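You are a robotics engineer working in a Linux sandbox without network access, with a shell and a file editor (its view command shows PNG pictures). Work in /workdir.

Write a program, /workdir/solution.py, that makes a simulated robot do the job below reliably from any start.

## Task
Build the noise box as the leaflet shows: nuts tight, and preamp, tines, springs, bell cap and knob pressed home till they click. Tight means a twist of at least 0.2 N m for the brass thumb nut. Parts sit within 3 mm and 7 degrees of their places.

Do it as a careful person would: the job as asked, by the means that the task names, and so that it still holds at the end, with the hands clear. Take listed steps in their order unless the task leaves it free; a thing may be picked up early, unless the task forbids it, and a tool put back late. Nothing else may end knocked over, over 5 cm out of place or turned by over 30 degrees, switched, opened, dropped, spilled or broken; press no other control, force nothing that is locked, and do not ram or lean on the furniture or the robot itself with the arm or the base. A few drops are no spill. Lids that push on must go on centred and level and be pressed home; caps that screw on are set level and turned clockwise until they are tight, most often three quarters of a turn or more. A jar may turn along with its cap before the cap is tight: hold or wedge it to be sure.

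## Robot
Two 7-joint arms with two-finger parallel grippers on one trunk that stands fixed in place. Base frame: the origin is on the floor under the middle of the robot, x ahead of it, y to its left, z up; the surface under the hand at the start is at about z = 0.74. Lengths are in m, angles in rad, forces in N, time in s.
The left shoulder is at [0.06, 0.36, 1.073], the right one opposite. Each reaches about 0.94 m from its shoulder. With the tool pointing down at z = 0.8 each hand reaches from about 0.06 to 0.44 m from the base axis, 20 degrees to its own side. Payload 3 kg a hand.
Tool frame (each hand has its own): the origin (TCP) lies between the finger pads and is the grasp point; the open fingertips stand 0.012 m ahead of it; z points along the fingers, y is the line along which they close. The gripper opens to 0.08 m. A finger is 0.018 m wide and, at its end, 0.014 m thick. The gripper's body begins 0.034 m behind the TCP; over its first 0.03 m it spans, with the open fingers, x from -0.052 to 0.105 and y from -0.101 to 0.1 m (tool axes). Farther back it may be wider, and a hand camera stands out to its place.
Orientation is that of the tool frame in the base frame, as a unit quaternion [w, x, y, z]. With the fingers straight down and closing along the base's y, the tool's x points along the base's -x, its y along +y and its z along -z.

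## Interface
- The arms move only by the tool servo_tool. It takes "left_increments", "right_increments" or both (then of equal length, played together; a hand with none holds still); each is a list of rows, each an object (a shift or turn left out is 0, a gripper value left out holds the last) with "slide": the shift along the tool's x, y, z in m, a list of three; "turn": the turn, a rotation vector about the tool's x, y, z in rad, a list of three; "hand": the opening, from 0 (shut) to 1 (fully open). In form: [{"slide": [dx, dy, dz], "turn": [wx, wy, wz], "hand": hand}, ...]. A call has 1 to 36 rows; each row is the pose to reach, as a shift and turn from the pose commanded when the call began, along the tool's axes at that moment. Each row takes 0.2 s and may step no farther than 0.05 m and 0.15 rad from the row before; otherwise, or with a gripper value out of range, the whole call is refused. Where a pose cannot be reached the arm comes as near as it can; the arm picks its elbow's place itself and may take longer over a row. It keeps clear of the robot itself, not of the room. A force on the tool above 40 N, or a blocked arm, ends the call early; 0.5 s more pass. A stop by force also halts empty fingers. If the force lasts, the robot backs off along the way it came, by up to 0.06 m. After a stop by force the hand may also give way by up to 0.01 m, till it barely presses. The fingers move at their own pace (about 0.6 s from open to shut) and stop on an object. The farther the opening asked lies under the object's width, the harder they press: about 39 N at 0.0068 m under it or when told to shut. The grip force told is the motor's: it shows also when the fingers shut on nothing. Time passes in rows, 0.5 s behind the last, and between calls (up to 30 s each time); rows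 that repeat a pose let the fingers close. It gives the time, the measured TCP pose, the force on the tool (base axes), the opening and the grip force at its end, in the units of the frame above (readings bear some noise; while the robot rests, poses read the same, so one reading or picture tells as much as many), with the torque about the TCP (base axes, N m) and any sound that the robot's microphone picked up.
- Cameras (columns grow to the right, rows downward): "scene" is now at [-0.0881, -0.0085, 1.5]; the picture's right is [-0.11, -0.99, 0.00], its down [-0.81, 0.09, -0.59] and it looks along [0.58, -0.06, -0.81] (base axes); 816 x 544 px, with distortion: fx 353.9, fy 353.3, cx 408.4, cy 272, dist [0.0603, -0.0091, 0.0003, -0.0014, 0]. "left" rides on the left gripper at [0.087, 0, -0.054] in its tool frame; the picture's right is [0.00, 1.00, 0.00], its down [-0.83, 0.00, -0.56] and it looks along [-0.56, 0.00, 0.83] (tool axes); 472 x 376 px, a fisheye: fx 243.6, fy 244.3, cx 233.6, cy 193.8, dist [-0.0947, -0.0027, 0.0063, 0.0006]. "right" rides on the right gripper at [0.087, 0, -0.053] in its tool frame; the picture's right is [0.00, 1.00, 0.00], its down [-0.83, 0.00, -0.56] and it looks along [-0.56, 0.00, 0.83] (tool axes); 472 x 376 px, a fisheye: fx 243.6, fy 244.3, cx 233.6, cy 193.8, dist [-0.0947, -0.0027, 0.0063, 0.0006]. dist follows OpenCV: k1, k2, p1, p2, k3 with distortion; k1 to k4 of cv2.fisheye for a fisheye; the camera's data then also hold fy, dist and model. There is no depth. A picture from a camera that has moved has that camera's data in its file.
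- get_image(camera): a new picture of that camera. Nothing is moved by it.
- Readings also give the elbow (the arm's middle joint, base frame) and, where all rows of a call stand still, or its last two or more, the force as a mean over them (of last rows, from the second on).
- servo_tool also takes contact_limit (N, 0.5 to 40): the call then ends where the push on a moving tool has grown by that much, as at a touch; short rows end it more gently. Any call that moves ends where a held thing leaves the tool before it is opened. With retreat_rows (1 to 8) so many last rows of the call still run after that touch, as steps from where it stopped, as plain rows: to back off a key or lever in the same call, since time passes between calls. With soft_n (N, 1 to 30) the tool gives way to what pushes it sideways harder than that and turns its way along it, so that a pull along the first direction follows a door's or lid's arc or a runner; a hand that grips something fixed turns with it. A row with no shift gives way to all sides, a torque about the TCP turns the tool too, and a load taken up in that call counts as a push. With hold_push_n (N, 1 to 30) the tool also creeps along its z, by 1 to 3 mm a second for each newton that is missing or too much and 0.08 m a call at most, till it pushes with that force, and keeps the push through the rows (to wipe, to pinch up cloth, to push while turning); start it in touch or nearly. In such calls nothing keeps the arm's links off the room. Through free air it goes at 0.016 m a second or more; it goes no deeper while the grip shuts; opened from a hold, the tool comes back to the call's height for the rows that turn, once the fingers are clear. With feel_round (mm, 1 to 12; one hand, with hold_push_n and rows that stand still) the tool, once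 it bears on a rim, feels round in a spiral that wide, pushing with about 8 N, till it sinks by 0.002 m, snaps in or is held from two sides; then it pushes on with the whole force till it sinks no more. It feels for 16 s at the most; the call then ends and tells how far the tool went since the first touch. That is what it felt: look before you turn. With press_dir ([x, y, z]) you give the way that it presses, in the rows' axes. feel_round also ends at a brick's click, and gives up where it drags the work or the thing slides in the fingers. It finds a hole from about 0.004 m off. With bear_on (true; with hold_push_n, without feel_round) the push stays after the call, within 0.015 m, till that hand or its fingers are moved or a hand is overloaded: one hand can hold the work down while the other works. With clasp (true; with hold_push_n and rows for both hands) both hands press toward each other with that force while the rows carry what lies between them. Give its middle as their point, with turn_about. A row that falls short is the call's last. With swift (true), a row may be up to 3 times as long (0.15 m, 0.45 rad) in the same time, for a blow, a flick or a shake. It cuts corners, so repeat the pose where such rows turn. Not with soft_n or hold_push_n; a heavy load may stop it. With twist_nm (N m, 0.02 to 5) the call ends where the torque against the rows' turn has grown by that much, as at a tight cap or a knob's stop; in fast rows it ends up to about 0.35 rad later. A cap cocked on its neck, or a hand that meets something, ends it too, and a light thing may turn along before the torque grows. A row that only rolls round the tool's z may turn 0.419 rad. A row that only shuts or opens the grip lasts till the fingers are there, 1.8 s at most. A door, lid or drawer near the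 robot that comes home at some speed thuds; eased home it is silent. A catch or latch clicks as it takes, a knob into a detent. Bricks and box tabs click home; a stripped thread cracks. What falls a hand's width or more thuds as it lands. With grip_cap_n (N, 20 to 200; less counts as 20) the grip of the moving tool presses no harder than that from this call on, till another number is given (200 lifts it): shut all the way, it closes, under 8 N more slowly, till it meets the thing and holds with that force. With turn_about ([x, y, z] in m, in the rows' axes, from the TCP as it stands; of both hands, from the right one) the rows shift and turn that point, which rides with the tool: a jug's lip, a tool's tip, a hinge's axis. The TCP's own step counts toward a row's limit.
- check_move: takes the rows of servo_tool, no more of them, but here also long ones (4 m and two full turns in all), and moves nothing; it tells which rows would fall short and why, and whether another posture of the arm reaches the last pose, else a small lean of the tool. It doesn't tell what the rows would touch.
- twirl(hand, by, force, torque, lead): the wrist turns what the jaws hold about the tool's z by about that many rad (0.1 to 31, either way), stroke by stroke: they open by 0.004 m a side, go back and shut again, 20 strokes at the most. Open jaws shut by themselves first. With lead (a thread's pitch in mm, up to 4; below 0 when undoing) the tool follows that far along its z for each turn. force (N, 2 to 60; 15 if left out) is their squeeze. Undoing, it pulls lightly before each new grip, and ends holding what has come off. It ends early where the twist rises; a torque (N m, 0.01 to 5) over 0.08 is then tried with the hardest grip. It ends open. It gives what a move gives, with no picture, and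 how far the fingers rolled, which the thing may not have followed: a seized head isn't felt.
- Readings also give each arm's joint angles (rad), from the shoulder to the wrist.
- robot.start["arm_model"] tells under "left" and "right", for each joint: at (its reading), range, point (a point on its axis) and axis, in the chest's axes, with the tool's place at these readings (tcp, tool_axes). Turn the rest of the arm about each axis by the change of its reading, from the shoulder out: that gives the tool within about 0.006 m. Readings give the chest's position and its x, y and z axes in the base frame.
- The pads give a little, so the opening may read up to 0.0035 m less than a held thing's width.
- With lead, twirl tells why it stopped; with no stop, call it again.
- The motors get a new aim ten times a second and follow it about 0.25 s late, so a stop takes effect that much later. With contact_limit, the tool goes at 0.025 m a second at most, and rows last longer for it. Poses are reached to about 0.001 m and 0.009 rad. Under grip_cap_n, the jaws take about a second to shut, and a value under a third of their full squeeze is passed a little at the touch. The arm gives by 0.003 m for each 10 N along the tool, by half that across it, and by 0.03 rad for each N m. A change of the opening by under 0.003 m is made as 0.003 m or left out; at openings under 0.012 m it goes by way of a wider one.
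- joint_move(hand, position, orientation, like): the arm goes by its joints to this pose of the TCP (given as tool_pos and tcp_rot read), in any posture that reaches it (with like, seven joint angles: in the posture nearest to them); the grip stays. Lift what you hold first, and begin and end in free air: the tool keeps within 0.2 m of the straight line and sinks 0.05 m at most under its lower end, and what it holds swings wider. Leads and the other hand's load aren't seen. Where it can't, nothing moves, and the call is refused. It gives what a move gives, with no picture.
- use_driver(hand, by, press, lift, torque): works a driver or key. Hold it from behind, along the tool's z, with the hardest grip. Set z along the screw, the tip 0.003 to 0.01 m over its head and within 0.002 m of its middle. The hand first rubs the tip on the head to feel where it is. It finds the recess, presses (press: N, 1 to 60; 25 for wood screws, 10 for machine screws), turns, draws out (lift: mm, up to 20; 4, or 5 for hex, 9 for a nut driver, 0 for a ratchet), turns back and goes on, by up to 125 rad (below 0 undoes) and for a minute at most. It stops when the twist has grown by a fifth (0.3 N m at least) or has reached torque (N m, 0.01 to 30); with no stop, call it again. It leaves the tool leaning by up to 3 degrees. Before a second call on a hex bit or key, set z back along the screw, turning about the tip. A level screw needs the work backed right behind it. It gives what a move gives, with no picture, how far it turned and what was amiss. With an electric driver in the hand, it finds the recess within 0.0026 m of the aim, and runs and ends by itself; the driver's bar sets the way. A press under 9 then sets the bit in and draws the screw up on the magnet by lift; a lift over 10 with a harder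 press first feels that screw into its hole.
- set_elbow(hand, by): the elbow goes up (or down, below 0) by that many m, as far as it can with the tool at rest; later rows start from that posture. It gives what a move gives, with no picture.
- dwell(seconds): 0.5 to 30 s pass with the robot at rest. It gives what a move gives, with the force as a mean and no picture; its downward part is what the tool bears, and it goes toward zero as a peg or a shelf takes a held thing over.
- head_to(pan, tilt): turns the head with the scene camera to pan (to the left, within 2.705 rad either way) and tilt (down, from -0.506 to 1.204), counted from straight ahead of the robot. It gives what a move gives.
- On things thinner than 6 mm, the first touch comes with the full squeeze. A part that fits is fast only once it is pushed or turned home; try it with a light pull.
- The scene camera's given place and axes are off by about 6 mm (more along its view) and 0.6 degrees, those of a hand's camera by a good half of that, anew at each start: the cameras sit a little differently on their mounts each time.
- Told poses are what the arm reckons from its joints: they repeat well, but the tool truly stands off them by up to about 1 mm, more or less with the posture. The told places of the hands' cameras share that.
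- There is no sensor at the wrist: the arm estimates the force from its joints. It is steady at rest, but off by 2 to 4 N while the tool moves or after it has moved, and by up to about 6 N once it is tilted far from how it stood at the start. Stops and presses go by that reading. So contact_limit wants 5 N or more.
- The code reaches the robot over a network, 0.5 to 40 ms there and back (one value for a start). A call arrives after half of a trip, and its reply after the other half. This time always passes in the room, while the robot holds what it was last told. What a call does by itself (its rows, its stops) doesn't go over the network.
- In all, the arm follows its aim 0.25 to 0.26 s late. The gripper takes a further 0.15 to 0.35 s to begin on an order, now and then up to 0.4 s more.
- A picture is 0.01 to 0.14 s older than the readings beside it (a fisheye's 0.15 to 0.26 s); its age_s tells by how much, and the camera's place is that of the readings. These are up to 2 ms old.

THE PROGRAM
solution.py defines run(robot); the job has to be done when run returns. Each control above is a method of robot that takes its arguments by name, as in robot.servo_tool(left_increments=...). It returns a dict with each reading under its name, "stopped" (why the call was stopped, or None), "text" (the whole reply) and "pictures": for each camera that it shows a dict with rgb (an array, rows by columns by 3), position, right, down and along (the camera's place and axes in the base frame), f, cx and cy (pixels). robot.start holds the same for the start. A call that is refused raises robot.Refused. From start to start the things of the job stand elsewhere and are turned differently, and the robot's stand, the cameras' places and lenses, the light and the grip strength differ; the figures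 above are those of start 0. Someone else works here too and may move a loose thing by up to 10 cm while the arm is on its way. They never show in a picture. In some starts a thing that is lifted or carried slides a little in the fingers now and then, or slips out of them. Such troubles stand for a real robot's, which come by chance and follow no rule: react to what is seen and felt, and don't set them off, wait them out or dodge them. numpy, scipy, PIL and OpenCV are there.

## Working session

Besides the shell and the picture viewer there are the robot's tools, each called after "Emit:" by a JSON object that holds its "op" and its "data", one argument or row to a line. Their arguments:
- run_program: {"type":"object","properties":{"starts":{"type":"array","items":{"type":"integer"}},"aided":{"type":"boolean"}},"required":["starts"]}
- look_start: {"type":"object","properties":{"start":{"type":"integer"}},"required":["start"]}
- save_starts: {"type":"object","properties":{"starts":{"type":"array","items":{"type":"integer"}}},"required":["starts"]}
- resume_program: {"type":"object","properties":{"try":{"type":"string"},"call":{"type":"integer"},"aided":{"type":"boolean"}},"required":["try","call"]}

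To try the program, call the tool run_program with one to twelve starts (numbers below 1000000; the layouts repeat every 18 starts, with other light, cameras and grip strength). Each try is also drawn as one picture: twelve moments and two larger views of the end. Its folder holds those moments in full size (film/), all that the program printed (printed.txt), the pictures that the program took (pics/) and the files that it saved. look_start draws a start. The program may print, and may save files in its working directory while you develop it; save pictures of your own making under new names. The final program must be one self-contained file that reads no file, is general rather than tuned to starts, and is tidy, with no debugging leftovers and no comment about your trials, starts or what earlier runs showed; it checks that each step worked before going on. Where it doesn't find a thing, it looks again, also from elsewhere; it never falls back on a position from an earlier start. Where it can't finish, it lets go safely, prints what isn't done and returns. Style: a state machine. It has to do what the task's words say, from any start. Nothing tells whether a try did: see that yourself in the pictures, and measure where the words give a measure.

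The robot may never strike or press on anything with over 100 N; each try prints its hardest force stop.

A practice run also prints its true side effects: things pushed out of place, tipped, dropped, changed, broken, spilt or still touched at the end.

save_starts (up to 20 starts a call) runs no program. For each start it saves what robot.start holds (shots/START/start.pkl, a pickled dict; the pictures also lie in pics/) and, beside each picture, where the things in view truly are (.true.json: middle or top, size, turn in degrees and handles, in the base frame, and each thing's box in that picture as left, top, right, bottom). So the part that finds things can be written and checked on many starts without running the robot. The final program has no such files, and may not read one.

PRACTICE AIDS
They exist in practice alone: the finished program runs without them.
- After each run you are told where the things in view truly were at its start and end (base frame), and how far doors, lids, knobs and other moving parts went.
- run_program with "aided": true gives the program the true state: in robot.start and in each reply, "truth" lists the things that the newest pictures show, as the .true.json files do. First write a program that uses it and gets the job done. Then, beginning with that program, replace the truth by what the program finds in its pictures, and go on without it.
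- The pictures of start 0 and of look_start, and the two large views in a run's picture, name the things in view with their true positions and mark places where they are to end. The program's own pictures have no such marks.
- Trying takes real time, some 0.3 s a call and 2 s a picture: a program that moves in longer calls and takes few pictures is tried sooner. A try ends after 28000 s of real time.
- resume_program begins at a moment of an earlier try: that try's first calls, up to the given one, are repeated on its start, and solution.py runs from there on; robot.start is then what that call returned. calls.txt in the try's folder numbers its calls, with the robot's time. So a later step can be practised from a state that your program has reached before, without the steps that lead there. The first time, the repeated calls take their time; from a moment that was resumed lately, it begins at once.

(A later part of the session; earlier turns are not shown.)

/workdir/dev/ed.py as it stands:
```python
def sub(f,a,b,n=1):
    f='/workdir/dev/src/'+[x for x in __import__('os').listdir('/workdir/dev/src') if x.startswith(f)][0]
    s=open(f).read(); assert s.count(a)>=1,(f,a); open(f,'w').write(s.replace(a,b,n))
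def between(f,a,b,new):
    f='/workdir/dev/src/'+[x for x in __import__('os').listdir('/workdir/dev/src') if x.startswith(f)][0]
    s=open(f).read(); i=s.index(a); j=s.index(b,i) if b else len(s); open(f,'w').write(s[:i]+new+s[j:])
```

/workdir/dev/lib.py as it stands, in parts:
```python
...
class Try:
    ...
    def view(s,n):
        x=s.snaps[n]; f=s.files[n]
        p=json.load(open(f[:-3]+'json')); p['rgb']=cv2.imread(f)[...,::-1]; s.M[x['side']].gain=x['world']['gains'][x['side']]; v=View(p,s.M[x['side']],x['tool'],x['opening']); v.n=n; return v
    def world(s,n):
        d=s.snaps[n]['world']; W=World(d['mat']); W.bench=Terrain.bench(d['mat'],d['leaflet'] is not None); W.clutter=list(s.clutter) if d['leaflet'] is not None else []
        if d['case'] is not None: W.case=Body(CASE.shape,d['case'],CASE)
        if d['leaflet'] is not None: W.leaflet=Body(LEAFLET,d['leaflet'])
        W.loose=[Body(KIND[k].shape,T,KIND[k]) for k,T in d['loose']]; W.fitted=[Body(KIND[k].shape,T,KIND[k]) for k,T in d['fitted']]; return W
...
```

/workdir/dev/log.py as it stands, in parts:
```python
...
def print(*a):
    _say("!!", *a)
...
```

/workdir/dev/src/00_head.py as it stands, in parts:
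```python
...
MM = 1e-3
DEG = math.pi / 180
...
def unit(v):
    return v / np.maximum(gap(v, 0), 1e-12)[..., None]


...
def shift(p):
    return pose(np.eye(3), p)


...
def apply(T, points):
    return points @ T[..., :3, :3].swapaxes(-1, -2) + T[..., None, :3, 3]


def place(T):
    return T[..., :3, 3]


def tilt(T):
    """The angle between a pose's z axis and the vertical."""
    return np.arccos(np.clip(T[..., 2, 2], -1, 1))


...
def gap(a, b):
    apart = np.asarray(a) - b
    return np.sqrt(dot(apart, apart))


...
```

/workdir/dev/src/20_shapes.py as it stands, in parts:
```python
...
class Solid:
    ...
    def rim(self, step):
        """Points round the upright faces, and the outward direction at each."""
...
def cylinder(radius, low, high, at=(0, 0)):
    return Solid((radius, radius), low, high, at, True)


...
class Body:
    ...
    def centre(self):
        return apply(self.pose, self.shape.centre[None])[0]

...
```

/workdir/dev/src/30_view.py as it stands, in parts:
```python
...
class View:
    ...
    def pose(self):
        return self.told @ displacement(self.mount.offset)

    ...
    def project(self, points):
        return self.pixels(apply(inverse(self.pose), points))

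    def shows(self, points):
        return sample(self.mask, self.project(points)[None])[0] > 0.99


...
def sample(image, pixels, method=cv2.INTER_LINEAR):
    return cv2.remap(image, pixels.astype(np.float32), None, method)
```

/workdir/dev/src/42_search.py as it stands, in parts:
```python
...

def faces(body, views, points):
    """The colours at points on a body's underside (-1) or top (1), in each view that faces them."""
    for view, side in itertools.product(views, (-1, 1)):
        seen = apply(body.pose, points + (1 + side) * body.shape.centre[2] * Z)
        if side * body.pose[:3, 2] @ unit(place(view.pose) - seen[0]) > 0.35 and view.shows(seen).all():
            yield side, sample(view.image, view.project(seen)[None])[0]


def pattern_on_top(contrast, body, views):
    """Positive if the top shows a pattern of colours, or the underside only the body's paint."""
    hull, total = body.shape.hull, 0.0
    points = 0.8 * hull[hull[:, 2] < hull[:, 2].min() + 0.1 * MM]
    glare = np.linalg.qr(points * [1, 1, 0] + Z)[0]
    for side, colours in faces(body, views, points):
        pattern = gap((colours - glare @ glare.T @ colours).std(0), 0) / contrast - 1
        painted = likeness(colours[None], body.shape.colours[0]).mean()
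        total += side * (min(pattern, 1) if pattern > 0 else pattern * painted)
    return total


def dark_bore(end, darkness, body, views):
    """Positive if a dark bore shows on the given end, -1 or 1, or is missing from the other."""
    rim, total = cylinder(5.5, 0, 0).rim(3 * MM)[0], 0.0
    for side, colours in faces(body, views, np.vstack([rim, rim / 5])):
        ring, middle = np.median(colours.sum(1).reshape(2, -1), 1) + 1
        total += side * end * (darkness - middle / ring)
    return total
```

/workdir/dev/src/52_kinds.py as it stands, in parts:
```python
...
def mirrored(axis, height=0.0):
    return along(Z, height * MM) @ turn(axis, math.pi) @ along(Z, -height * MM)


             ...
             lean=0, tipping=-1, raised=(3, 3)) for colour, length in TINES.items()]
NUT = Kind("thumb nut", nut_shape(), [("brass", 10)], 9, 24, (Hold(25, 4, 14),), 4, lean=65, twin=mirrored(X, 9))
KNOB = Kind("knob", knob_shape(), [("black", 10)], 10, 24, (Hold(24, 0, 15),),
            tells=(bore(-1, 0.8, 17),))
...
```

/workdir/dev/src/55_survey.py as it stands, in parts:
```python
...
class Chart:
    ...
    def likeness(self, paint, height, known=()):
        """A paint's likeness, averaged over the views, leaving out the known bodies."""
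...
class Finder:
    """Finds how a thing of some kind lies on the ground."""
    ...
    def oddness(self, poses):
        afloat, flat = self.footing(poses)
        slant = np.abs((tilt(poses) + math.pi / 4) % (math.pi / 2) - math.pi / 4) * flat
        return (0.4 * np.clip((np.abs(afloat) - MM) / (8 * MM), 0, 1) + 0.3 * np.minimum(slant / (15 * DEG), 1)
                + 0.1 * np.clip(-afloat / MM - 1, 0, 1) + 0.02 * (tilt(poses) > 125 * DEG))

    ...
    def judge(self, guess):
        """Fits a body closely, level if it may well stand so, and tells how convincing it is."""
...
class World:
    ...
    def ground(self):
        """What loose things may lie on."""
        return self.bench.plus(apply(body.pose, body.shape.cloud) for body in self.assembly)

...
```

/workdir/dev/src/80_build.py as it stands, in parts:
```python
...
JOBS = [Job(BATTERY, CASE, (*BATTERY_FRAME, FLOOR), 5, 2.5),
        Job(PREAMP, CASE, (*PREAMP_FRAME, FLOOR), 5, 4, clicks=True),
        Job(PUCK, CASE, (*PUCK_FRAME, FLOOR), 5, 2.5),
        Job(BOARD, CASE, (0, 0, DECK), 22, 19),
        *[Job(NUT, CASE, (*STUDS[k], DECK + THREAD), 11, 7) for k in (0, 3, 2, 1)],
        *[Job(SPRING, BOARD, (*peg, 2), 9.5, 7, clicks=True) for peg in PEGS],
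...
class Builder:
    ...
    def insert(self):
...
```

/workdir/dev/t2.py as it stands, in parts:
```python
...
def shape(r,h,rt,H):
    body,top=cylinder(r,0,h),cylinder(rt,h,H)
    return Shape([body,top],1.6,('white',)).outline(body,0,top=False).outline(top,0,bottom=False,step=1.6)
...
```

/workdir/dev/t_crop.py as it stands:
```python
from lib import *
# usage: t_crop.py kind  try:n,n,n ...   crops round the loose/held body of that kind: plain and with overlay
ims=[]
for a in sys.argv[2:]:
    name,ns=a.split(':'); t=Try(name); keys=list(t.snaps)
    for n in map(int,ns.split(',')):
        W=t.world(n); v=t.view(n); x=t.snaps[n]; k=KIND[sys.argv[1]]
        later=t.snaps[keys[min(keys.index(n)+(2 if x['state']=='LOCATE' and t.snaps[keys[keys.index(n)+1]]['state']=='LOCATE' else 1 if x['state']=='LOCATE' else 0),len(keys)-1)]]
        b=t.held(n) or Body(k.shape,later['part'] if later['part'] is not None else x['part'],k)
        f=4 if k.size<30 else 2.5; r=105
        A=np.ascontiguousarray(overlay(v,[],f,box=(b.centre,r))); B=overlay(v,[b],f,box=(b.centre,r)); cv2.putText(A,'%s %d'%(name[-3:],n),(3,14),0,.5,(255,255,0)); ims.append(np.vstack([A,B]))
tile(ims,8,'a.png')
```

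```bash
cd /workdir/dev && export OMP_NUM_THREADS=1 OPENBLAS_NUM_THREADS=1 && cat > t_nut2.py <<'E'
from lib import *
k=NUT; ims=[]
ring=np.vstack([cylinder(r,0,0).rim(2*MM)[0] for r in (6,7.3,8.6,10)]); glare=np.linalg.qr(ring*[1,1,0]+Z)[0]
def pat(b,V):
    r=[]
    for v in V:
        side=np.sign(b.pose[:3,2]@(place(v.pose)-b.centre)); seen=apply(b.pose,ring+(0.014 if side>0 else 0.004)*Z)
        if side*b.pose[:3,2]@unit(place(v.pose)-seen[0])>.35:
            c=sample(v.image,v.project(seen)[None])[0]; r.append('%+d:%.0f'%(side,100*gap((c-glare@glare.T@c).std(0),0)/gap(c.mean(0),0)))
    return ','.join(r)
for d in sorted(glob.glob('/workdir/runs/02[456]*'))[int(sys.argv[1])::2]:
    t=Try(os.path.basename(d)); keys=list(t.snaps)
    for i,n in enumerate(keys[:-2]):
        x=[t.snaps[m] for m in keys[i:i+3]]
        if JOBS[x[0]['job']].kind is not k or not all(y['n'] in t.files for y in x) or x[0]['state']!='LOCATE' or x[1]['state']!='LOCATE': continue
        P=t.snaps[next(m for m in keys[i:] if t.snaps[m]['state']!='LOCATE')]['part']; c=Body(k.shape,P).centre
        tr=[q for q in x[1]['truth'] if 'nut' in q['name'] and gap(q['centre'],c)<0.01]
        if not tr or tr[0]['tilt']<3 or 80<tr[0]['tilt']<100 or (tr[0]['tilt']<90 and x[2]['state']!='PICK'): continue
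        W=t.world(x[1]['n']); V=[t.view(y['n']) for y in x[:2]]; F=Finder(k,W.ground(),V,[b for b in W.bodies if gap(b.centre,c)>.012]); r=[]
        for G in (P,P@k.twin):
            b,m=F.judge(G); r.append('t%.0f m%.2f [%s]'%(tilt(b.pose)/DEG,m,pat(b,V)))
        print(d[-3:],n,'truth',tr[0]['tilt'],*r,flush=True)
E
python t_nut2.py 0 > /tmp/o1.txt & python t_nut2.py 1; wait; cat /tmp/o1.txt
```

```text
271 225 truth 19 t18 m2.04 [+1:2,+1:2] t162 m2.02 [-1:2,-1:2]
271 424 truth 49 t50 m1.96 [+1:4] t128 m1.72 [-1:4]
278 214 truth 19 t19 m2.28 [+1:1,+1:11] t161 m2.00 [-1:2,-1:11]
280 375 truth 16 t16 m2.32 [+1:2,+1:2] t164 m2.04 [-1:2,-1:2]
289 299 truth 19 t19 m2.06 [+1:1,+1:2] t161 m2.01 [-1:2,-1:2]
289 488 truth 47 t48 m2.02 [+1:4,+1:4] t132 m1.77 [-1:4,-1:4]
291 326 truth 41 t43 m1.99 [+1:9,+1:3] t136 m1.77 [-1:6,-1:3]
291 449 truth 19 t19 m2.14 [+1:1,+1:9] t164 m1.94 [-1:1,-1:12]
291 517 truth 17 t13 m2.02 [+1:1,+1:7] t167 m1.74 [-1:1,-1:8]
293 386 truth 18 t20 m1.66 [+1:3,+1:6] t157 m1.71 [-1:3,-1:6]
299 423 truth 46 t46 m2.10 [+1:1] t134 m1.88 [-1:1]
297 589 truth 180 t179 m1.96 [-1:14,-1:19] t0 m1.79 [+1:13,+1:15]
297 593 truth 180 t179 m1.99 [-1:18,-1:16] t0 m1.94 [+1:16,+1:14]
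297 596 truth 180 t179 m1.95 [-1:16,-1:21] t0 m1.52 [+1:15,+1:17]
297 600 truth 180 t179 m1.93 [-1:21,-1:17] t0 m1.18 [+1:19,+1:21]
297 603 truth 180 t179 m1.87 [-1:16,-1:30] t0 m1.43 [+1:15,+1:26]
295 480 truth 15 t15 m2.02 [+1:1,+1:1] t164 m1.66 [-1:1,-1:1]
295 506 truth 18 t17 m2.01 [+1:1,+1:1] t162 m1.75 [-1:1,-1:1]
300 483 truth 40 t40 m2.08 [+1:2] t139 m1.89 [-1:2]
303 460 truth 16 t16 m1.97 [+1:1,+1:3] t164 m1.69 [-1:1,-1:3]
305 314 truth 47 t45 m2.21 [+1:5,+1:1] t136 m1.92 [-1:6,-1:1]
305 435 truth 15 t17 m2.14 [+1:1,+1:1] t163 m1.78 [-1:1,-1:1]
294 593 truth 180 t178 m1.67 [-1:14,-1:13] t0 m1.48 [+1:14,+1:13]
294 597 truth 180 t179 m1.77 [-1:12,-1:17] t0 m1.29 [+1:12,+1:19]
294 600 truth 180 t179 m1.62 [-1:17,-1:24] t0 m0.83 [+1:16,+1:19]
294 606 truth 180 t179 m1.58 [-1:24,-1:23] t0 m0.95 [+1:20,+1:24]
294 609 truth 180 t179 m1.86 [-1:23,-1:23] t0 m1.10 [+1:24,+1:19]
```

```bash
cd /workdir && export OMP_NUM_THREADS=1 OPENBLAS_NUM_THREADS=1 && python - <<'E'
import sys; sys.path.insert(0,'dev')
from ed import *
between('42','def faces','def dark_bore','''def faces(body, views, points):
    """The colours at points on a body's underside (-1) or top (1), in each view that faces them."""
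    top = 2 * body.shape.centre[2] * Z
    for view, side in itertools.product(views, (-1, 1)):
        seen = apply(body.pose, points if side < 0 else points * [1, 1, 0] + top)
        if side * body.pose[:3, 2] @ unit(place(view.pose) - seen[0]) > 0.35 and view.shows(seen).all():
            yield side, sample(view.image, view.project(seen)[None])[0]


def roughness(colours, points):
    """How much the colours at some points vary, apart from an even slope of light."""
    slopes = np.linalg.qr(points * [1, 1, 0] + Z)[0]
    return gap((colours - slopes @ slopes.T @ colours).std(0), 0)


def pattern_on_top(contrast, body, views):
    """Positive if the top shows a pattern of colours, or the underside only the body's paint."""
    hull, total = body.shape.hull, 0.0
    points = 0.8 * hull[hull[:, 2] < hull[:, 2].min() + 0.1 * MM]
    for side, colours in faces(body, views, points):
        pattern = roughness(colours, points) / contrast - 1
        painted = likeness(colours[None], body.shape.colours[0]).mean()
        total += side * (min(pattern, 1) if pattern > 0 else pattern * painted)
    return total


def boss_below(body, views):
    """Positive if a nut's top is plain, or its underside shows the shading of the boss."""
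    points = np.vstack([cylinder(radius, 0, 0).rim(2 * MM)[0] for radius in (6, 7.3, 8.6, 10)]) + 4 * MM * Z
    return 0.3 + sum(side * np.clip(2.5 - 25 * roughness(colours, points) / gap(colours.mean(0), 0), -1, 1)
                     for side, colours in faces(body, views, points))


''')
sub('52',''', 4, lean=65, twin=mirrored(X, 9))''',''', 4, lean=65,
           twin=mirrored(X, 9), tells=((boss_below, mirrored(X, 9)),))''')
sub('55','0.02 * (tilt(poses) > 125 * DEG)','0.05 * (tilt(poses) > 125 * DEG)')
E
cd dev; cat > t_nut3.py <<'E'
from lib import *
k=NUT; out={}
for d in sorted(glob.glob('/workdir/runs/02[456]*')):
    t=Try(os.path.basename(d)); keys=list(t.snaps)
    for i,n in enumerate(keys[:-2]):
        x=[t.snaps[m] for m in keys[i:i+3]]
        if JOBS[x[0]['job']].kind is not k or not all(y['n'] in t.files for y in x): continue
        if [y['state'] for y in x]==['LOCATE','LOCATE','PICK']:
            b=Body(k.shape,x[2]['part'],k); out.setdefault('t%d'%(round(tilt(b.pose)/DEG/45)*45),[]).append((boss_below(b,[t.view(y['n']) for y in x[:2]]),d[-3:],n))
        if x[0]['state'] in('VERIFY','TIGHTEN') and (x[0]['state']=='VERIFY' or t.snaps[keys[i-1]]['state']=='TIGHTEN'):
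            W=t.world(keys[i+1]); P=x[0]['part']; P=shift([*P[:2,3],W.case.pose[2,3]+(0.051 if x[0]['state']=='VERIFY' else 0.045)]); out.setdefault(x[0]['state'],[]).append((boss_below(Body(k.shape,P,k),[t.view(n)]),d[-3:],n))
for key,o in out.items(): o=sorted(o); print(key,len(o),' '.join('%.2f(%s:%d)'%a for a in o[:8]))
E
python t_nut3.py
```

```text
t0 85 0.99(278:214) 1.45(303:314) 1.45(291:449) 1.72(303:401) 1.82(291:517) 1.85(302:480) 1.96(300:562) 2.18(293:386)
VERIFY 85 -0.70(271:458) -0.70(278:424) 0.18(299:446) 1.06(291:481) 1.13(289:515) 1.30(279:317) 1.30(270:212) 1.30(270:275)
TIGHTEN 83 0.36(291:445) 1.05(278:390) 1.25(283:521) 1.27(293:439) 1.29(283:383) 1.30(270:244) 1.30(270:339) 1.30(270:398)
t45 6 1.30(271:424) 1.30(299:423) 1.30(300:483) 1.61(291:326) 2.30(289:488) 2.30(305:314)
t90 9 -0.70(294:568) 0.30(294:646) 0.80(297:567) 1.30(272:458) 1.30(279:408) 1.30(290:579) 1.30(297:641) 1.30(301:510)
t180 7 -1.70(288:382) -1.70(288:404) -1.70(294:544) -1.70(297:547) -1.70(301:487) 2.30(294:609) 2.30(297:603)
```

```bash
cd /workdir && sed -n '/== 19 bell cap/,$p' runs/025_start290/log.txt | grep -E 'locate|grasp|!!' | cut -c1-140; cd dev;  python t_crop.py "bell cap" 025_start290:1175,1178,1195,1198,1215,1218,1249,1252 2>&1 | tail -1
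```

```text
1178   1942     locate bell cap(225,185,1)t179 m1.80  v [1175, 1178]
1178   1942     grasp right c10.2 w16 lean 19/160 at(3,-1,-4) RELAY
1198   1973     locate bell cap(276,-59,8)t82 m2.22  v [1195, 1198]
1198   1973     grasp right c3.8 w16 lean 2/80 at(9,-1,11) RELAY
1218   2002     locate bell cap(350,-27,10)t178 m2.07  v [1215, 1218]
1224   2013     locate bell cap(350,-27,10)t179 m1.96  v [1215, 1218, 1221, 1224]
1231   2028     locate bell cap(350,-27,10)t179 m1.88  v [1215, 1218, 1221, 1224, 1227, 1231]
1231   2028     grasp right c10.2 w16 lean 21/160 at(2,-6,-0) RELAY
1252   2061     locate bell cap(346,-32,9)t91 m2.06  v [1249, 1252]
1258   2072     locate bell cap(346,-32,8)t90 m2.07  v [1249, 1252, 1255, 1258]
1264   2082     locate bell cap(346,-32,8)t90 m1.99  v [1249, 1252, 1255, 1258, 1261, 1264]
1264   2082     grasp right c4.0 w16 lean 10/80 at(-9,-3,11) RELAY
1280   2107 !! Not done: bell cap
```

```bash
cd /workdir; wc -l dev/src/*.py; cat dev/build.sh; cat dev/src/80_build.py
```

```text
   114 dev/src/00_head.py
    96 dev/src/10_kin.py
   260 dev/src/20_shapes.py
   142 dev/src/30_view.py
    88 dev/src/40_fit.py
    92 dev/src/42_search.py
    91 dev/src/50_terrain.py
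    92 dev/src/52_kinds.py
   321 dev/src/55_survey.py
   178 dev/src/60_arm.py
   216 dev/src/70_plan.py
   456 dev/src/80_build.py
  2146 total
#!/bin/bash
# usage: dev/build.sh [extra files]  -> solution.py
cd /workdir; cat dev/src/*.py "$@" > solution.py


# -------------------------------------------------------------------------------- state machine

@dataclass
class Job:
    """One part to fit: where it sits on its host, in millimetres, and how it goes on.

    It first meets the host entry over its seat, and is in its hole once it is lower than inside.
    """

    kind: Kind
    host: Kind
    seat: tuple
    entry: float
    inside: float
    clicks: bool = False


THREAD = 6.0
JOBS = [Job(BATTERY, CASE, (*BATTERY_FRAME, FLOOR), 5, 2.5),
        Job(PREAMP, CASE, (*PREAMP_FRAME, FLOOR), 5, 4, clicks=True),
        Job(PUCK, CASE, (*PUCK_FRAME, FLOOR), 5, 2.5),
        Job(BOARD, CASE, (0, 0, DECK), 22, 19),
        *[Job(NUT, CASE, (*STUDS[k], DECK + THREAD), 11, 7) for k in (0, 3, 2, 1)],
        *[Job(SPRING, BOARD, (*peg, 2), 9.5, 7, clicks=True) for peg in PEGS],
        *[Job(tine, BOARD, (*hole, 3.5), 14.5, 11, clicks=True) for tine, hole in zip(TINE, HOLES)],
        Job(BELL, BOARD, (*POST, 10), 13, 9),
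        Job(KNOB, BOARD, (*SHAFT, 1), 10, 7.5, clicks=True),
        Job(CAP, BOARD, (*POST, 28), 9, 6.5, clicks=True)]


class State(Enum):
    SURVEY = auto()
    FIND_BOX = auto()
    CHOOSE = auto()
    SEARCH = auto()
    LOCATE = auto()
    PICK = auto()
    CARRY = auto()
    SET_DOWN = auto()
    ALIGN = auto()
    INSERT = auto()
    VERIFY = auto()
    TIGHTEN = auto()
    RECOVER = auto()
    FINISH = auto()
    DONE = auto()


class Builder:
    """The state machine. Each state is the method of its name, which returns the next state."""

    PATIENCE, TIME_LIMIT = 14, 3600
    STATIONS = [(-0.42, -0.11), (-0.42, 0.09), (-0.21, 0.09), (-0.21, -0.11), (0.0, -0.11),
                (0.0, 0.09), (0.21, 0.09), (0.42, 0.09), (0.42, -0.11), (0.21, -0.11)]

    def __init__(self, robot):
        self.robot = robot
        self.arms = left, right = Arm(robot, "left"), Arm(robot, "right")
        left.other, right.other = right, left
        self.arm, self.world, self.jobs = left, None, list(JOBS)
        self.part = self.origin = self.held = self.width = None
        self.surveyed, self.box_lost, self.setbacks, self.misses = False, False, 0, 0
        self.last_seen, self.turned, self.shunned, self.mirages = None, 0.0, [], []

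    def run(self):
        state = State.SURVEY
        while state is not State.DONE:
            try:
                state = getattr(self, state.name.lower())()
            except (Trouble, self.robot.Refused) as trouble:
                print(f"{self.job.kind.name}, {state.name.lower()}: {trouble}")
                state, self.setbacks = State.RECOVER, self.setbacks + 1
            late = max(arm.clock for arm in self.arms) > self.TIME_LIMIT
            if (self.setbacks > self.PATIENCE or late) and state is not State.DONE:
                state = State.FINISH

    @property
    def job(self):
        return self.jobs[0]

    @property
    def seat(self):
        host = next(body for body in self.world.assembly if body.kind is self.job.host)
        return host.pose @ shift(MM * np.array(self.job.seat))

    @property
    def height_left(self):
        """How far the held part is over its seat."""
        return (self.arm.tool @ self.held)[2, 3] - self.seat[2, 3]

    def visit(self, tools, costs, arms=None):
        """Takes a picture from the best of some tool poses, or returns None if none is in reach."""
        terrain = self.world.terrain()
        costs = np.where(terrain.above(apply(tools, HAND_HULL), 24).min(1) > 0.02, costs, np.inf)
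        options = [(*arm.best_posture(tools, costs, terrain), arm) for arm in arms or self.arms]
        cost, _, q, arm = min(options, key=lambda option: option[0])
        if cost == np.inf:
            return None
        self.arm = arm
        arm.travel(q, terrain)
        return arm.look()

    def look_down(self, x, y, arms=None, height=0.28):
        return self.visit(*overhead(place(self.world.mat @ shift([x, y, height]))), arms)

    def track(self, view, carried=()):
        self.box_lost = self.world.track([view], carried) < IN_SIGHT
        if self.box_lost:
            raise Trouble("the box is not where it was")

    def look_closely(self, body, earlier=()):
        """Two more pictures of a body, from different sides."""
        views, terrain = list(earlier), self.world.terrain()
        for _ in range(2):
            views.append(self.visit(*viewpoints(body.centre, body.shape.radius, terrain, views)))
            if views[-1] is None:
                raise Trouble("no way to look at it")
        return views[-2:]

    # ---- finding things

    def survey(self):
        self.world, views = World(self.find_mat()), []
        for arm, stations in zip(self.arms, (self.STATIONS[:5], self.STATIONS[:4:-1])):
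            seen = [view for view in (self.look_down(x, y, [arm]) for x, y in stations) if view]
            views += seen + self.calibrate_camera(arm, seen)
        self.world.explore(views)
        self.surveyed, self.setbacks = True, 0
        return State.CHOOSE

    def find_mat(self):
        picture = self.robot.start["pictures"]["scene"]
        for pan, tilt_down in ((0.0, 0.95), (-0.35, 0.95), (0.35, 0.95), (0.0, 0.7), (0.0, 1.15)):
            level = along(Z, TABLE + MAT_THICKNESS)
            mat = Chart([View(picture, Mount())], level, (0.1, 1.0), (-0.9, 0.7)).mat()
            if mat is not None:
                return mat
            self.robot.head_to(pan=pan, tilt=tilt_down)
            picture = self.robot.get_image(camera="scene")["pictures"]["scene"]
        raise Trouble("the mat is not in sight")

    def calibrate_camera(self, arm, seen):
        """Looks at the case with the hand turned various ways, to learn how the camera sits."""
        case = self.world.case
        self.world.find_box(best_views(place(self.world.mat), seen, [], 2))
        views, over = best_views(case.centre, seen, [], 1), shift(place(case.pose) + 0.165 * Z)
        for yaw, pitch in ((0, 0), (0.7, 0), (1.5, 0), (-0.7, 0), (-1.5, 0), (0, 0.45), (0, -0.25)):
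            tool = along(X, 0.12 * pitch) @ over @ tool_down(yaw, pitch)
            views.append(self.visit(*aslant(tool, 0.15, arm.kinematics.shoulder), [arm]))
        views = [view for view in views if view]
        for guess in (case.pose, case.pose @ CASE.twin):
            case.pose, arm.mount.offset = guess, np.zeros(6)
            if len(views) > 4 and calibrate(case, views) > 0.55:
                return views[1:]
        raise Trouble(f"the {arm.side} camera does not agree with itself")

    def find_box(self):
        """Looks for the box from above after it has been lost from sight."""
        arms = self.arms if self.held is None else [self.arm]
        views = [view for view in (self.look_down(x, 0.0, arms, 0.36) for x in (-0.1, 0.1)) if view]
        if views:
            self.world.find_box(views)
            self.box_lost = self.world.track(views) < IN_SIGHT
        if self.box_lost:
            raise Trouble("the box is not in sight")
        return State.RECOVER

    def choose(self):
        """Picks out the part for the next job: the one farthest back that has given no trouble."""
        if not self.jobs:
            return State.FINISH
        parts = [body for body in self.world.loose if body.kind is self.job.kind]
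        if not parts or self.last_seen is not None and self.world.missing(self.job.kind):
            return State.SEARCH
        self.part = min(parts, key=lambda body: self.shunned.count(body) - body.centre @ self.world.mat[:3, 1])
        return State.LOCATE

    def search(self):
        """Looks all over the bench for a part, beginning where it was last seen."""
        world, kind, views = self.world, self.job.kind, []
        stations = self.STATIONS + DICE.uniform(-0.04, 0.04, (len(self.STATIONS), 2))
        if self.last_seen is not None:
            last = apply(inverse(world.mat), self.last_seen[None])[0, :2]
            stations = [last + [0.03, 0], last - [0.05, 0.04], *stations[np.argsort(gap(stations, last))]]
        self.last_seen = None
        for x, y in stations:
            view = self.look_down(x, y)
            if view is not None:
                views.append(view)
                world.track([view])
                if len(views) > 1 and self.spot(views[-4:], LIKELY):
                    return State.CHOOSE
        if self.spot(views, PLAUSIBLE):
            return State.CHOOSE
        self.mirages, self.setbacks = [], self.setbacks + 3
        raise Trouble("it is nowhere in sight")

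    def spot(self, views, least):
        """Whether the views show a missing part for the job, apart from what last proved not to be one."""
        world, known = self.world, len(self.world.loose)
        world.find([self.job.kind], views, world.ground(), self.mirages[-4:] + world.lookalikes(), least)
        return len(world.loose) > known

    def locate(self):
        """Measures the part from close by, and checks that its neighbours are where they were."""
        world, part, views = self.world, self.part, []
        self.last_seen = part.centre
        for _ in range(2 + (self.shunned.count(part) > 1)):
            views += self.look_closely(part, views)
            finder = Finder(part.kind, world.ground(), views, world.bodies_but(part))
            found, merit = finder.locate(place(part.pose @ along(Z, part.kind.height * MM)), [part.pose])
            if merit < 0.9 or merit > LIKELY and self.shunned.count(part) < 2:
                break
        if merit < PLAUSIBLE or merit < LIKELY and self.shunned.count(part) > 2:
            world.loose.remove(part)
            self.mirages.append(part)
            self.spot(views, LIKELY)
            raise Trouble("it is not where it was")
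        part.pose = found.pose
        world.review(part, views)
        return State.PICK

    # ---- handling things

    def pick(self):
        world, part = self.world, self.part
        self.shunned.append(part)
        grasp = plan_grasp(part, self.seat, self.arms, world)
        if grasp is None:
            raise Trouble("no way to take it")
        arm = self.arm = grasp.arm
        terrain, held = world.terrain(), inverse(grasp.tool) @ part.pose
        if part.kind is BOARD and self.hover_over_seat(held, grasp.width):  # the board will hide the case
            self.track(arm.look())
        self.hover(grasp.tool, grasp.q, terrain, opening=grasp.width + FINGER_GAP)
        level = tilt(part.pose) < DEG
        spread = leeway([1.5, 1.5, 0.15 if level else 0.4], [0.05, 0.05, 0.01 if part.kind.round else 1] if level else 1.5)
        seen = Body(part.shape, part.pose)
        if refine(seen, [arm.look()], spread, shift(part.centre), world.bodies_but(part), (4, 3, 2, 1.5)) < 0.22:
            raise Trouble("it has moved")
        part.pose = seen.pose
        tool = part.pose @ inverse(held)
        arm.go(along(Z, 0.03) @ tool)
        arm.go(tool, step=5 * MM, contact_limit=9)
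        arm.grip(0.0, grip_cap_n=200)
        if not -4.5 < (arm.opening - grasp.width) / MM < 2 + 4 * grasp.relay or arm.opening < 2 * MM:
            arm.grip(grasp.width + FINGER_GAP)
            raise Trouble("the fingers missed it")
        self.take(held, grasp.width)
        arm.rise(0.03, step=0.01)
        self.check_hold()
        if part.kind is BOARD:
            world.clutter.append(world.footprint(part))
        self.setbacks += grasp.relay
        return State.SET_DOWN if grasp.relay else State.CARRY

    def hover(self, tool, q, terrain, height=HOVER, opening=None):
        """Brings the tool over a pose that a posture near q reaches."""
        goal = along(Z, height) @ tool
        self.arm.travel(self.arm.kinematics.solve(goal[None], q[None], False, 10)[0][0], terrain)
        if opening is not None:
            self.arm.grip(opening)

    def take(self, held, width):
        self.world.loose.remove(self.part)
        self.origin, self.held, self.width, self.misses = self.part.pose, held, width, 0
        self.arm.load, self.arm.clicked = apply(held, self.part.shape.tips), False

    def let_go(self):
        """Opens the fingers and draws them clear; the part counts as loose where it was left."""
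        self.part.pose = self.arm.tool @ self.held
        self.arm.grip(self.width + FINGER_GAP - 2 * MM)
        self.held, self.arm.load = None, self.arm.load[:0]
        self.world.loose.append(self.part)
        self.arm.rise(HOVER, step=0.012)

    def check_hold(self):
        self.last_seen = place(self.arm.tool)
        if self.arm.opening < max(self.width - 6 * MM, 2 * MM):
            self.held, self.arm.load = None, self.arm.load[:0]
            raise Trouble("it slipped out of the fingers")

    def hover_over_seat(self, held, width):
        """Brings the hand to where a part so held would hang over its seat; tells if it can get there."""
        terrain, tools = self.world.terrain(), spun(self.job.kind, self.seat, 10) @ inverse(held)
        costs = terrain.crowding(tools, width, width + FINGER_GAP - 2 * MM)
        cost, tool, q = self.arm.best_posture(tools, costs, terrain, HOVER)
        if cost < np.inf:
            self.hover(tool, q, terrain, (self.job.entry + 12) * MM)
        return cost < np.inf

    def carry(self):
        self.check_hold()
        return State.ALIGN if self.hover_over_seat(self.held, self.width) else State.SET_DOWN

    def set_down(self):
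        """Puts the part on an open patch, or back on its battens or into its rack."""
        self.check_hold()
        kind, terrain = self.job.kind, self.world.terrain()
        if kind.raised[1] and tilt(self.origin) < 45 * DEG:
            tools = self.origin[None] @ inverse(self.held)
            cost, tool, q = self.arm.best_posture(tools, np.zeros(1), terrain, HOVER)
        else:
            cost, tool, q = plan_set_down(kind, self.held, self.width, self.arm, self.world)
        if cost == np.inf:
            raise Trouble("no place to set it down")
        self.hover(tool, q, terrain, 0.025)
        self.check_hold()
        self.arm.lower(0.027)
        self.let_go()
        return State.LOCATE

    # ---- fitting things

    def sight(self, touching=False):
        """Measures the host, and the part in the fingers, in one picture."""
        arm, view = self.arm, self.arm.look()
        self.check_hold()
        self.part.pose = arm.tool @ self.held
        if self.job.kind is not BOARD:
            self.track(view, [self.part])
        fit_in_hand(self.part, view, touching)
        self.held = inverse(arm.tool) @ self.part.pose

    def tool_over_seat(self, height):
        seat = self.seat
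        if self.job.kind.round:
            seat = seat @ turn(Z, heading(inverse(seat) @ self.arm.tool @ self.held))
        return along(Z, height * MM) @ seat @ inverse(self.held)

    def align(self):
        for _ in range(3):
            self.sight()
            off = gap(place(self.arm.tool @ self.held)[:2], place(self.seat)[:2])
            if off < 1.5 * MM and tilt(self.arm.tool @ self.held) < 2 * DEG:
                break
            self.arm.go(self.tool_over_seat(self.job.entry + 12), step=0.01)
        return State.INSERT

    def insert(self):
        arm, job = self.arm, self.job
        for step in (4 * MM, 2 * MM):
            arm.go(self.tool_over_seat(job.entry + 3), step=step)
        arm.lower(self.height_left + 3 * MM)
        if self.height_left > job.inside * MM and self.misses % 2 and job.kind is not BELL:
            arm.press(10, feel_round=2.5)
        if self.height_left < job.inside * MM:
            for force in (22, 30, 30) if job.clicks else (14,):
                if not arm.clicked and (job.clicks or self.height_left > 1.5 * MM):
                    arm.press(force)
        self.check_hold()
        if arm.clicked if job.clicks else self.height_left < 2.5 * MM:
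            self.let_go()
            return State.VERIFY
        self.misses += 1
        touching = self.height_left > job.inside * MM
        if touching:
            self.held = inverse(arm.tool) @ along(Z, job.entry * MM - self.height_left) @ arm.tool @ self.held
            self.sight(touching=True)
        arm.rise((job.entry + 3) * MM - self.height_left, step=3 * MM)
        if self.misses < 4:
            if not touching:
                self.sight()
            return State.INSERT
        raise Trouble("it does not go in")

    def verify(self):
        """Checks that the part sits in its place now that it is let go."""
        if not self.arm.clicked and not self.sits(0.0):
            raise Trouble("it does not sit in its place")
        self.part.pose = self.seat
        self.world.loose.remove(self.part)
        self.world.fitted.append(self.part)
        return State.TIGHTEN if self.job.kind is NUT else self.next_job()

    def sits(self, depth):
        """Whether pictures show the part on its seat, or by depth under it."""
        views = [self.arm.look()]
        for _ in range(2):
            self.world.track(views)
            seat = self.seat @ along(Z, -depth)
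            body = Body(self.part.shape, seat)
            share = refine(body, views, leeway([0.7, 0.7, 3], [2, 2, 1]), others=self.world.bodies_but(self.part))
            off = inverse(seat) @ body.pose
            right_way = all(tell(body, views) >= 0 for tell, _ in self.job.kind.tells)
            if share > 0.4 and gap(place(off), 0) < 2.2 * MM and tilt(off) < 5 * DEG and right_way:
                return True
            views = self.look_closely(body)
        return False

    def tighten(self):
        """Turns a nut till the fingers slip on it, feels twice that it resists, and ends on a full twist."""
        arm, tool, q, sweep = plan_sweep(self.part, self.arms, self.world)
        self.arm, thread = arm, THREAD * math.tau + 0.8
        self.hover(tool, q, self.world.terrain(), opening=ROUND_THE_NUT)
        self.track(arm.look())
        arm.go(pose(tool[:3, :3], [*self.seat[:2, 3], tool[2, 3]]), step=5 * MM, contact_limit=9)
        start, resisted, tight = arm.rolled, 0, False
        for _ in range(math.ceil(max(thread - self.turned, 0) / sweep) + 14):
            tight = resisted == 2
            feel = {"step": 0.1, "twist_nm": 0.25} if self.turned > thread and not tight else {}
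            arm.roll(min(sweep, max(thread - self.turned, 0.9)), 0.0, grip_cap_n=34, **feel)
            if arm.opening < 0.02:
                raise Trouble("the fingers missed the nut")
            if tight:
                break
            self.turned += arm.rolled - start
            resisted = resisted + 1 if "torque grew" in arm.stopped else 0
            arm.roll(start - arm.rolled, ROUND_THE_NUT)
        arm.grip(ROUND_THE_NUT)
        arm.rise(HOVER, step=0.012)
        if not tight or not self.sits(THREAD * MM):
            raise Trouble("the nut is not tight")
        self.part.pose = self.seat @ along(Z, -THREAD * MM)
        return self.next_job()

    def next_job(self):
        self.jobs.pop(0)
        self.part = self.last_seen = None
        self.setbacks, self.turned, self.shunned, self.mirages = 0, 0.0, [], []
        return State.CHOOSE

    # ---- getting out of trouble

    def recover(self):
        if self.held is not None:
            self.check_hold()
        elif self.arm.opening < 0.03:
            self.arm.grip(self.arm.opening + FINGER_GAP)
        if self.arm.tool[2, 3] < TABLE + 0.2:
            self.arm.back_out()
        if not self.surveyed:
            return State.SURVEY
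        if self.box_lost:
            return State.FIND_BOX
        if self.held is not None:
            return State.SET_DOWN if self.misses >= 4 and self.job.kind.tipping > 0 else State.CARRY
        return State.TIGHTEN if self.part in self.world.fitted else State.CHOOSE

    def finish(self):
        """Puts down what is still held, takes the hands clear and tells what is not done."""
        steps = [self.set_down] * (self.held is not None)
        steps += [lambda arm=arm: arm.park(self.world.terrain()) for arm in self.arms if self.world]
        for step in steps:
            try:
                step()
            except (Trouble, self.robot.Refused) as trouble:
                print(f"finishing: {trouble}")
        print("Not done: " + ", ".join(job.kind.name for job in self.jobs) if self.jobs else "The noise box is built.")
        return State.DONE


def run(robot):
    Builder(robot).run()
```

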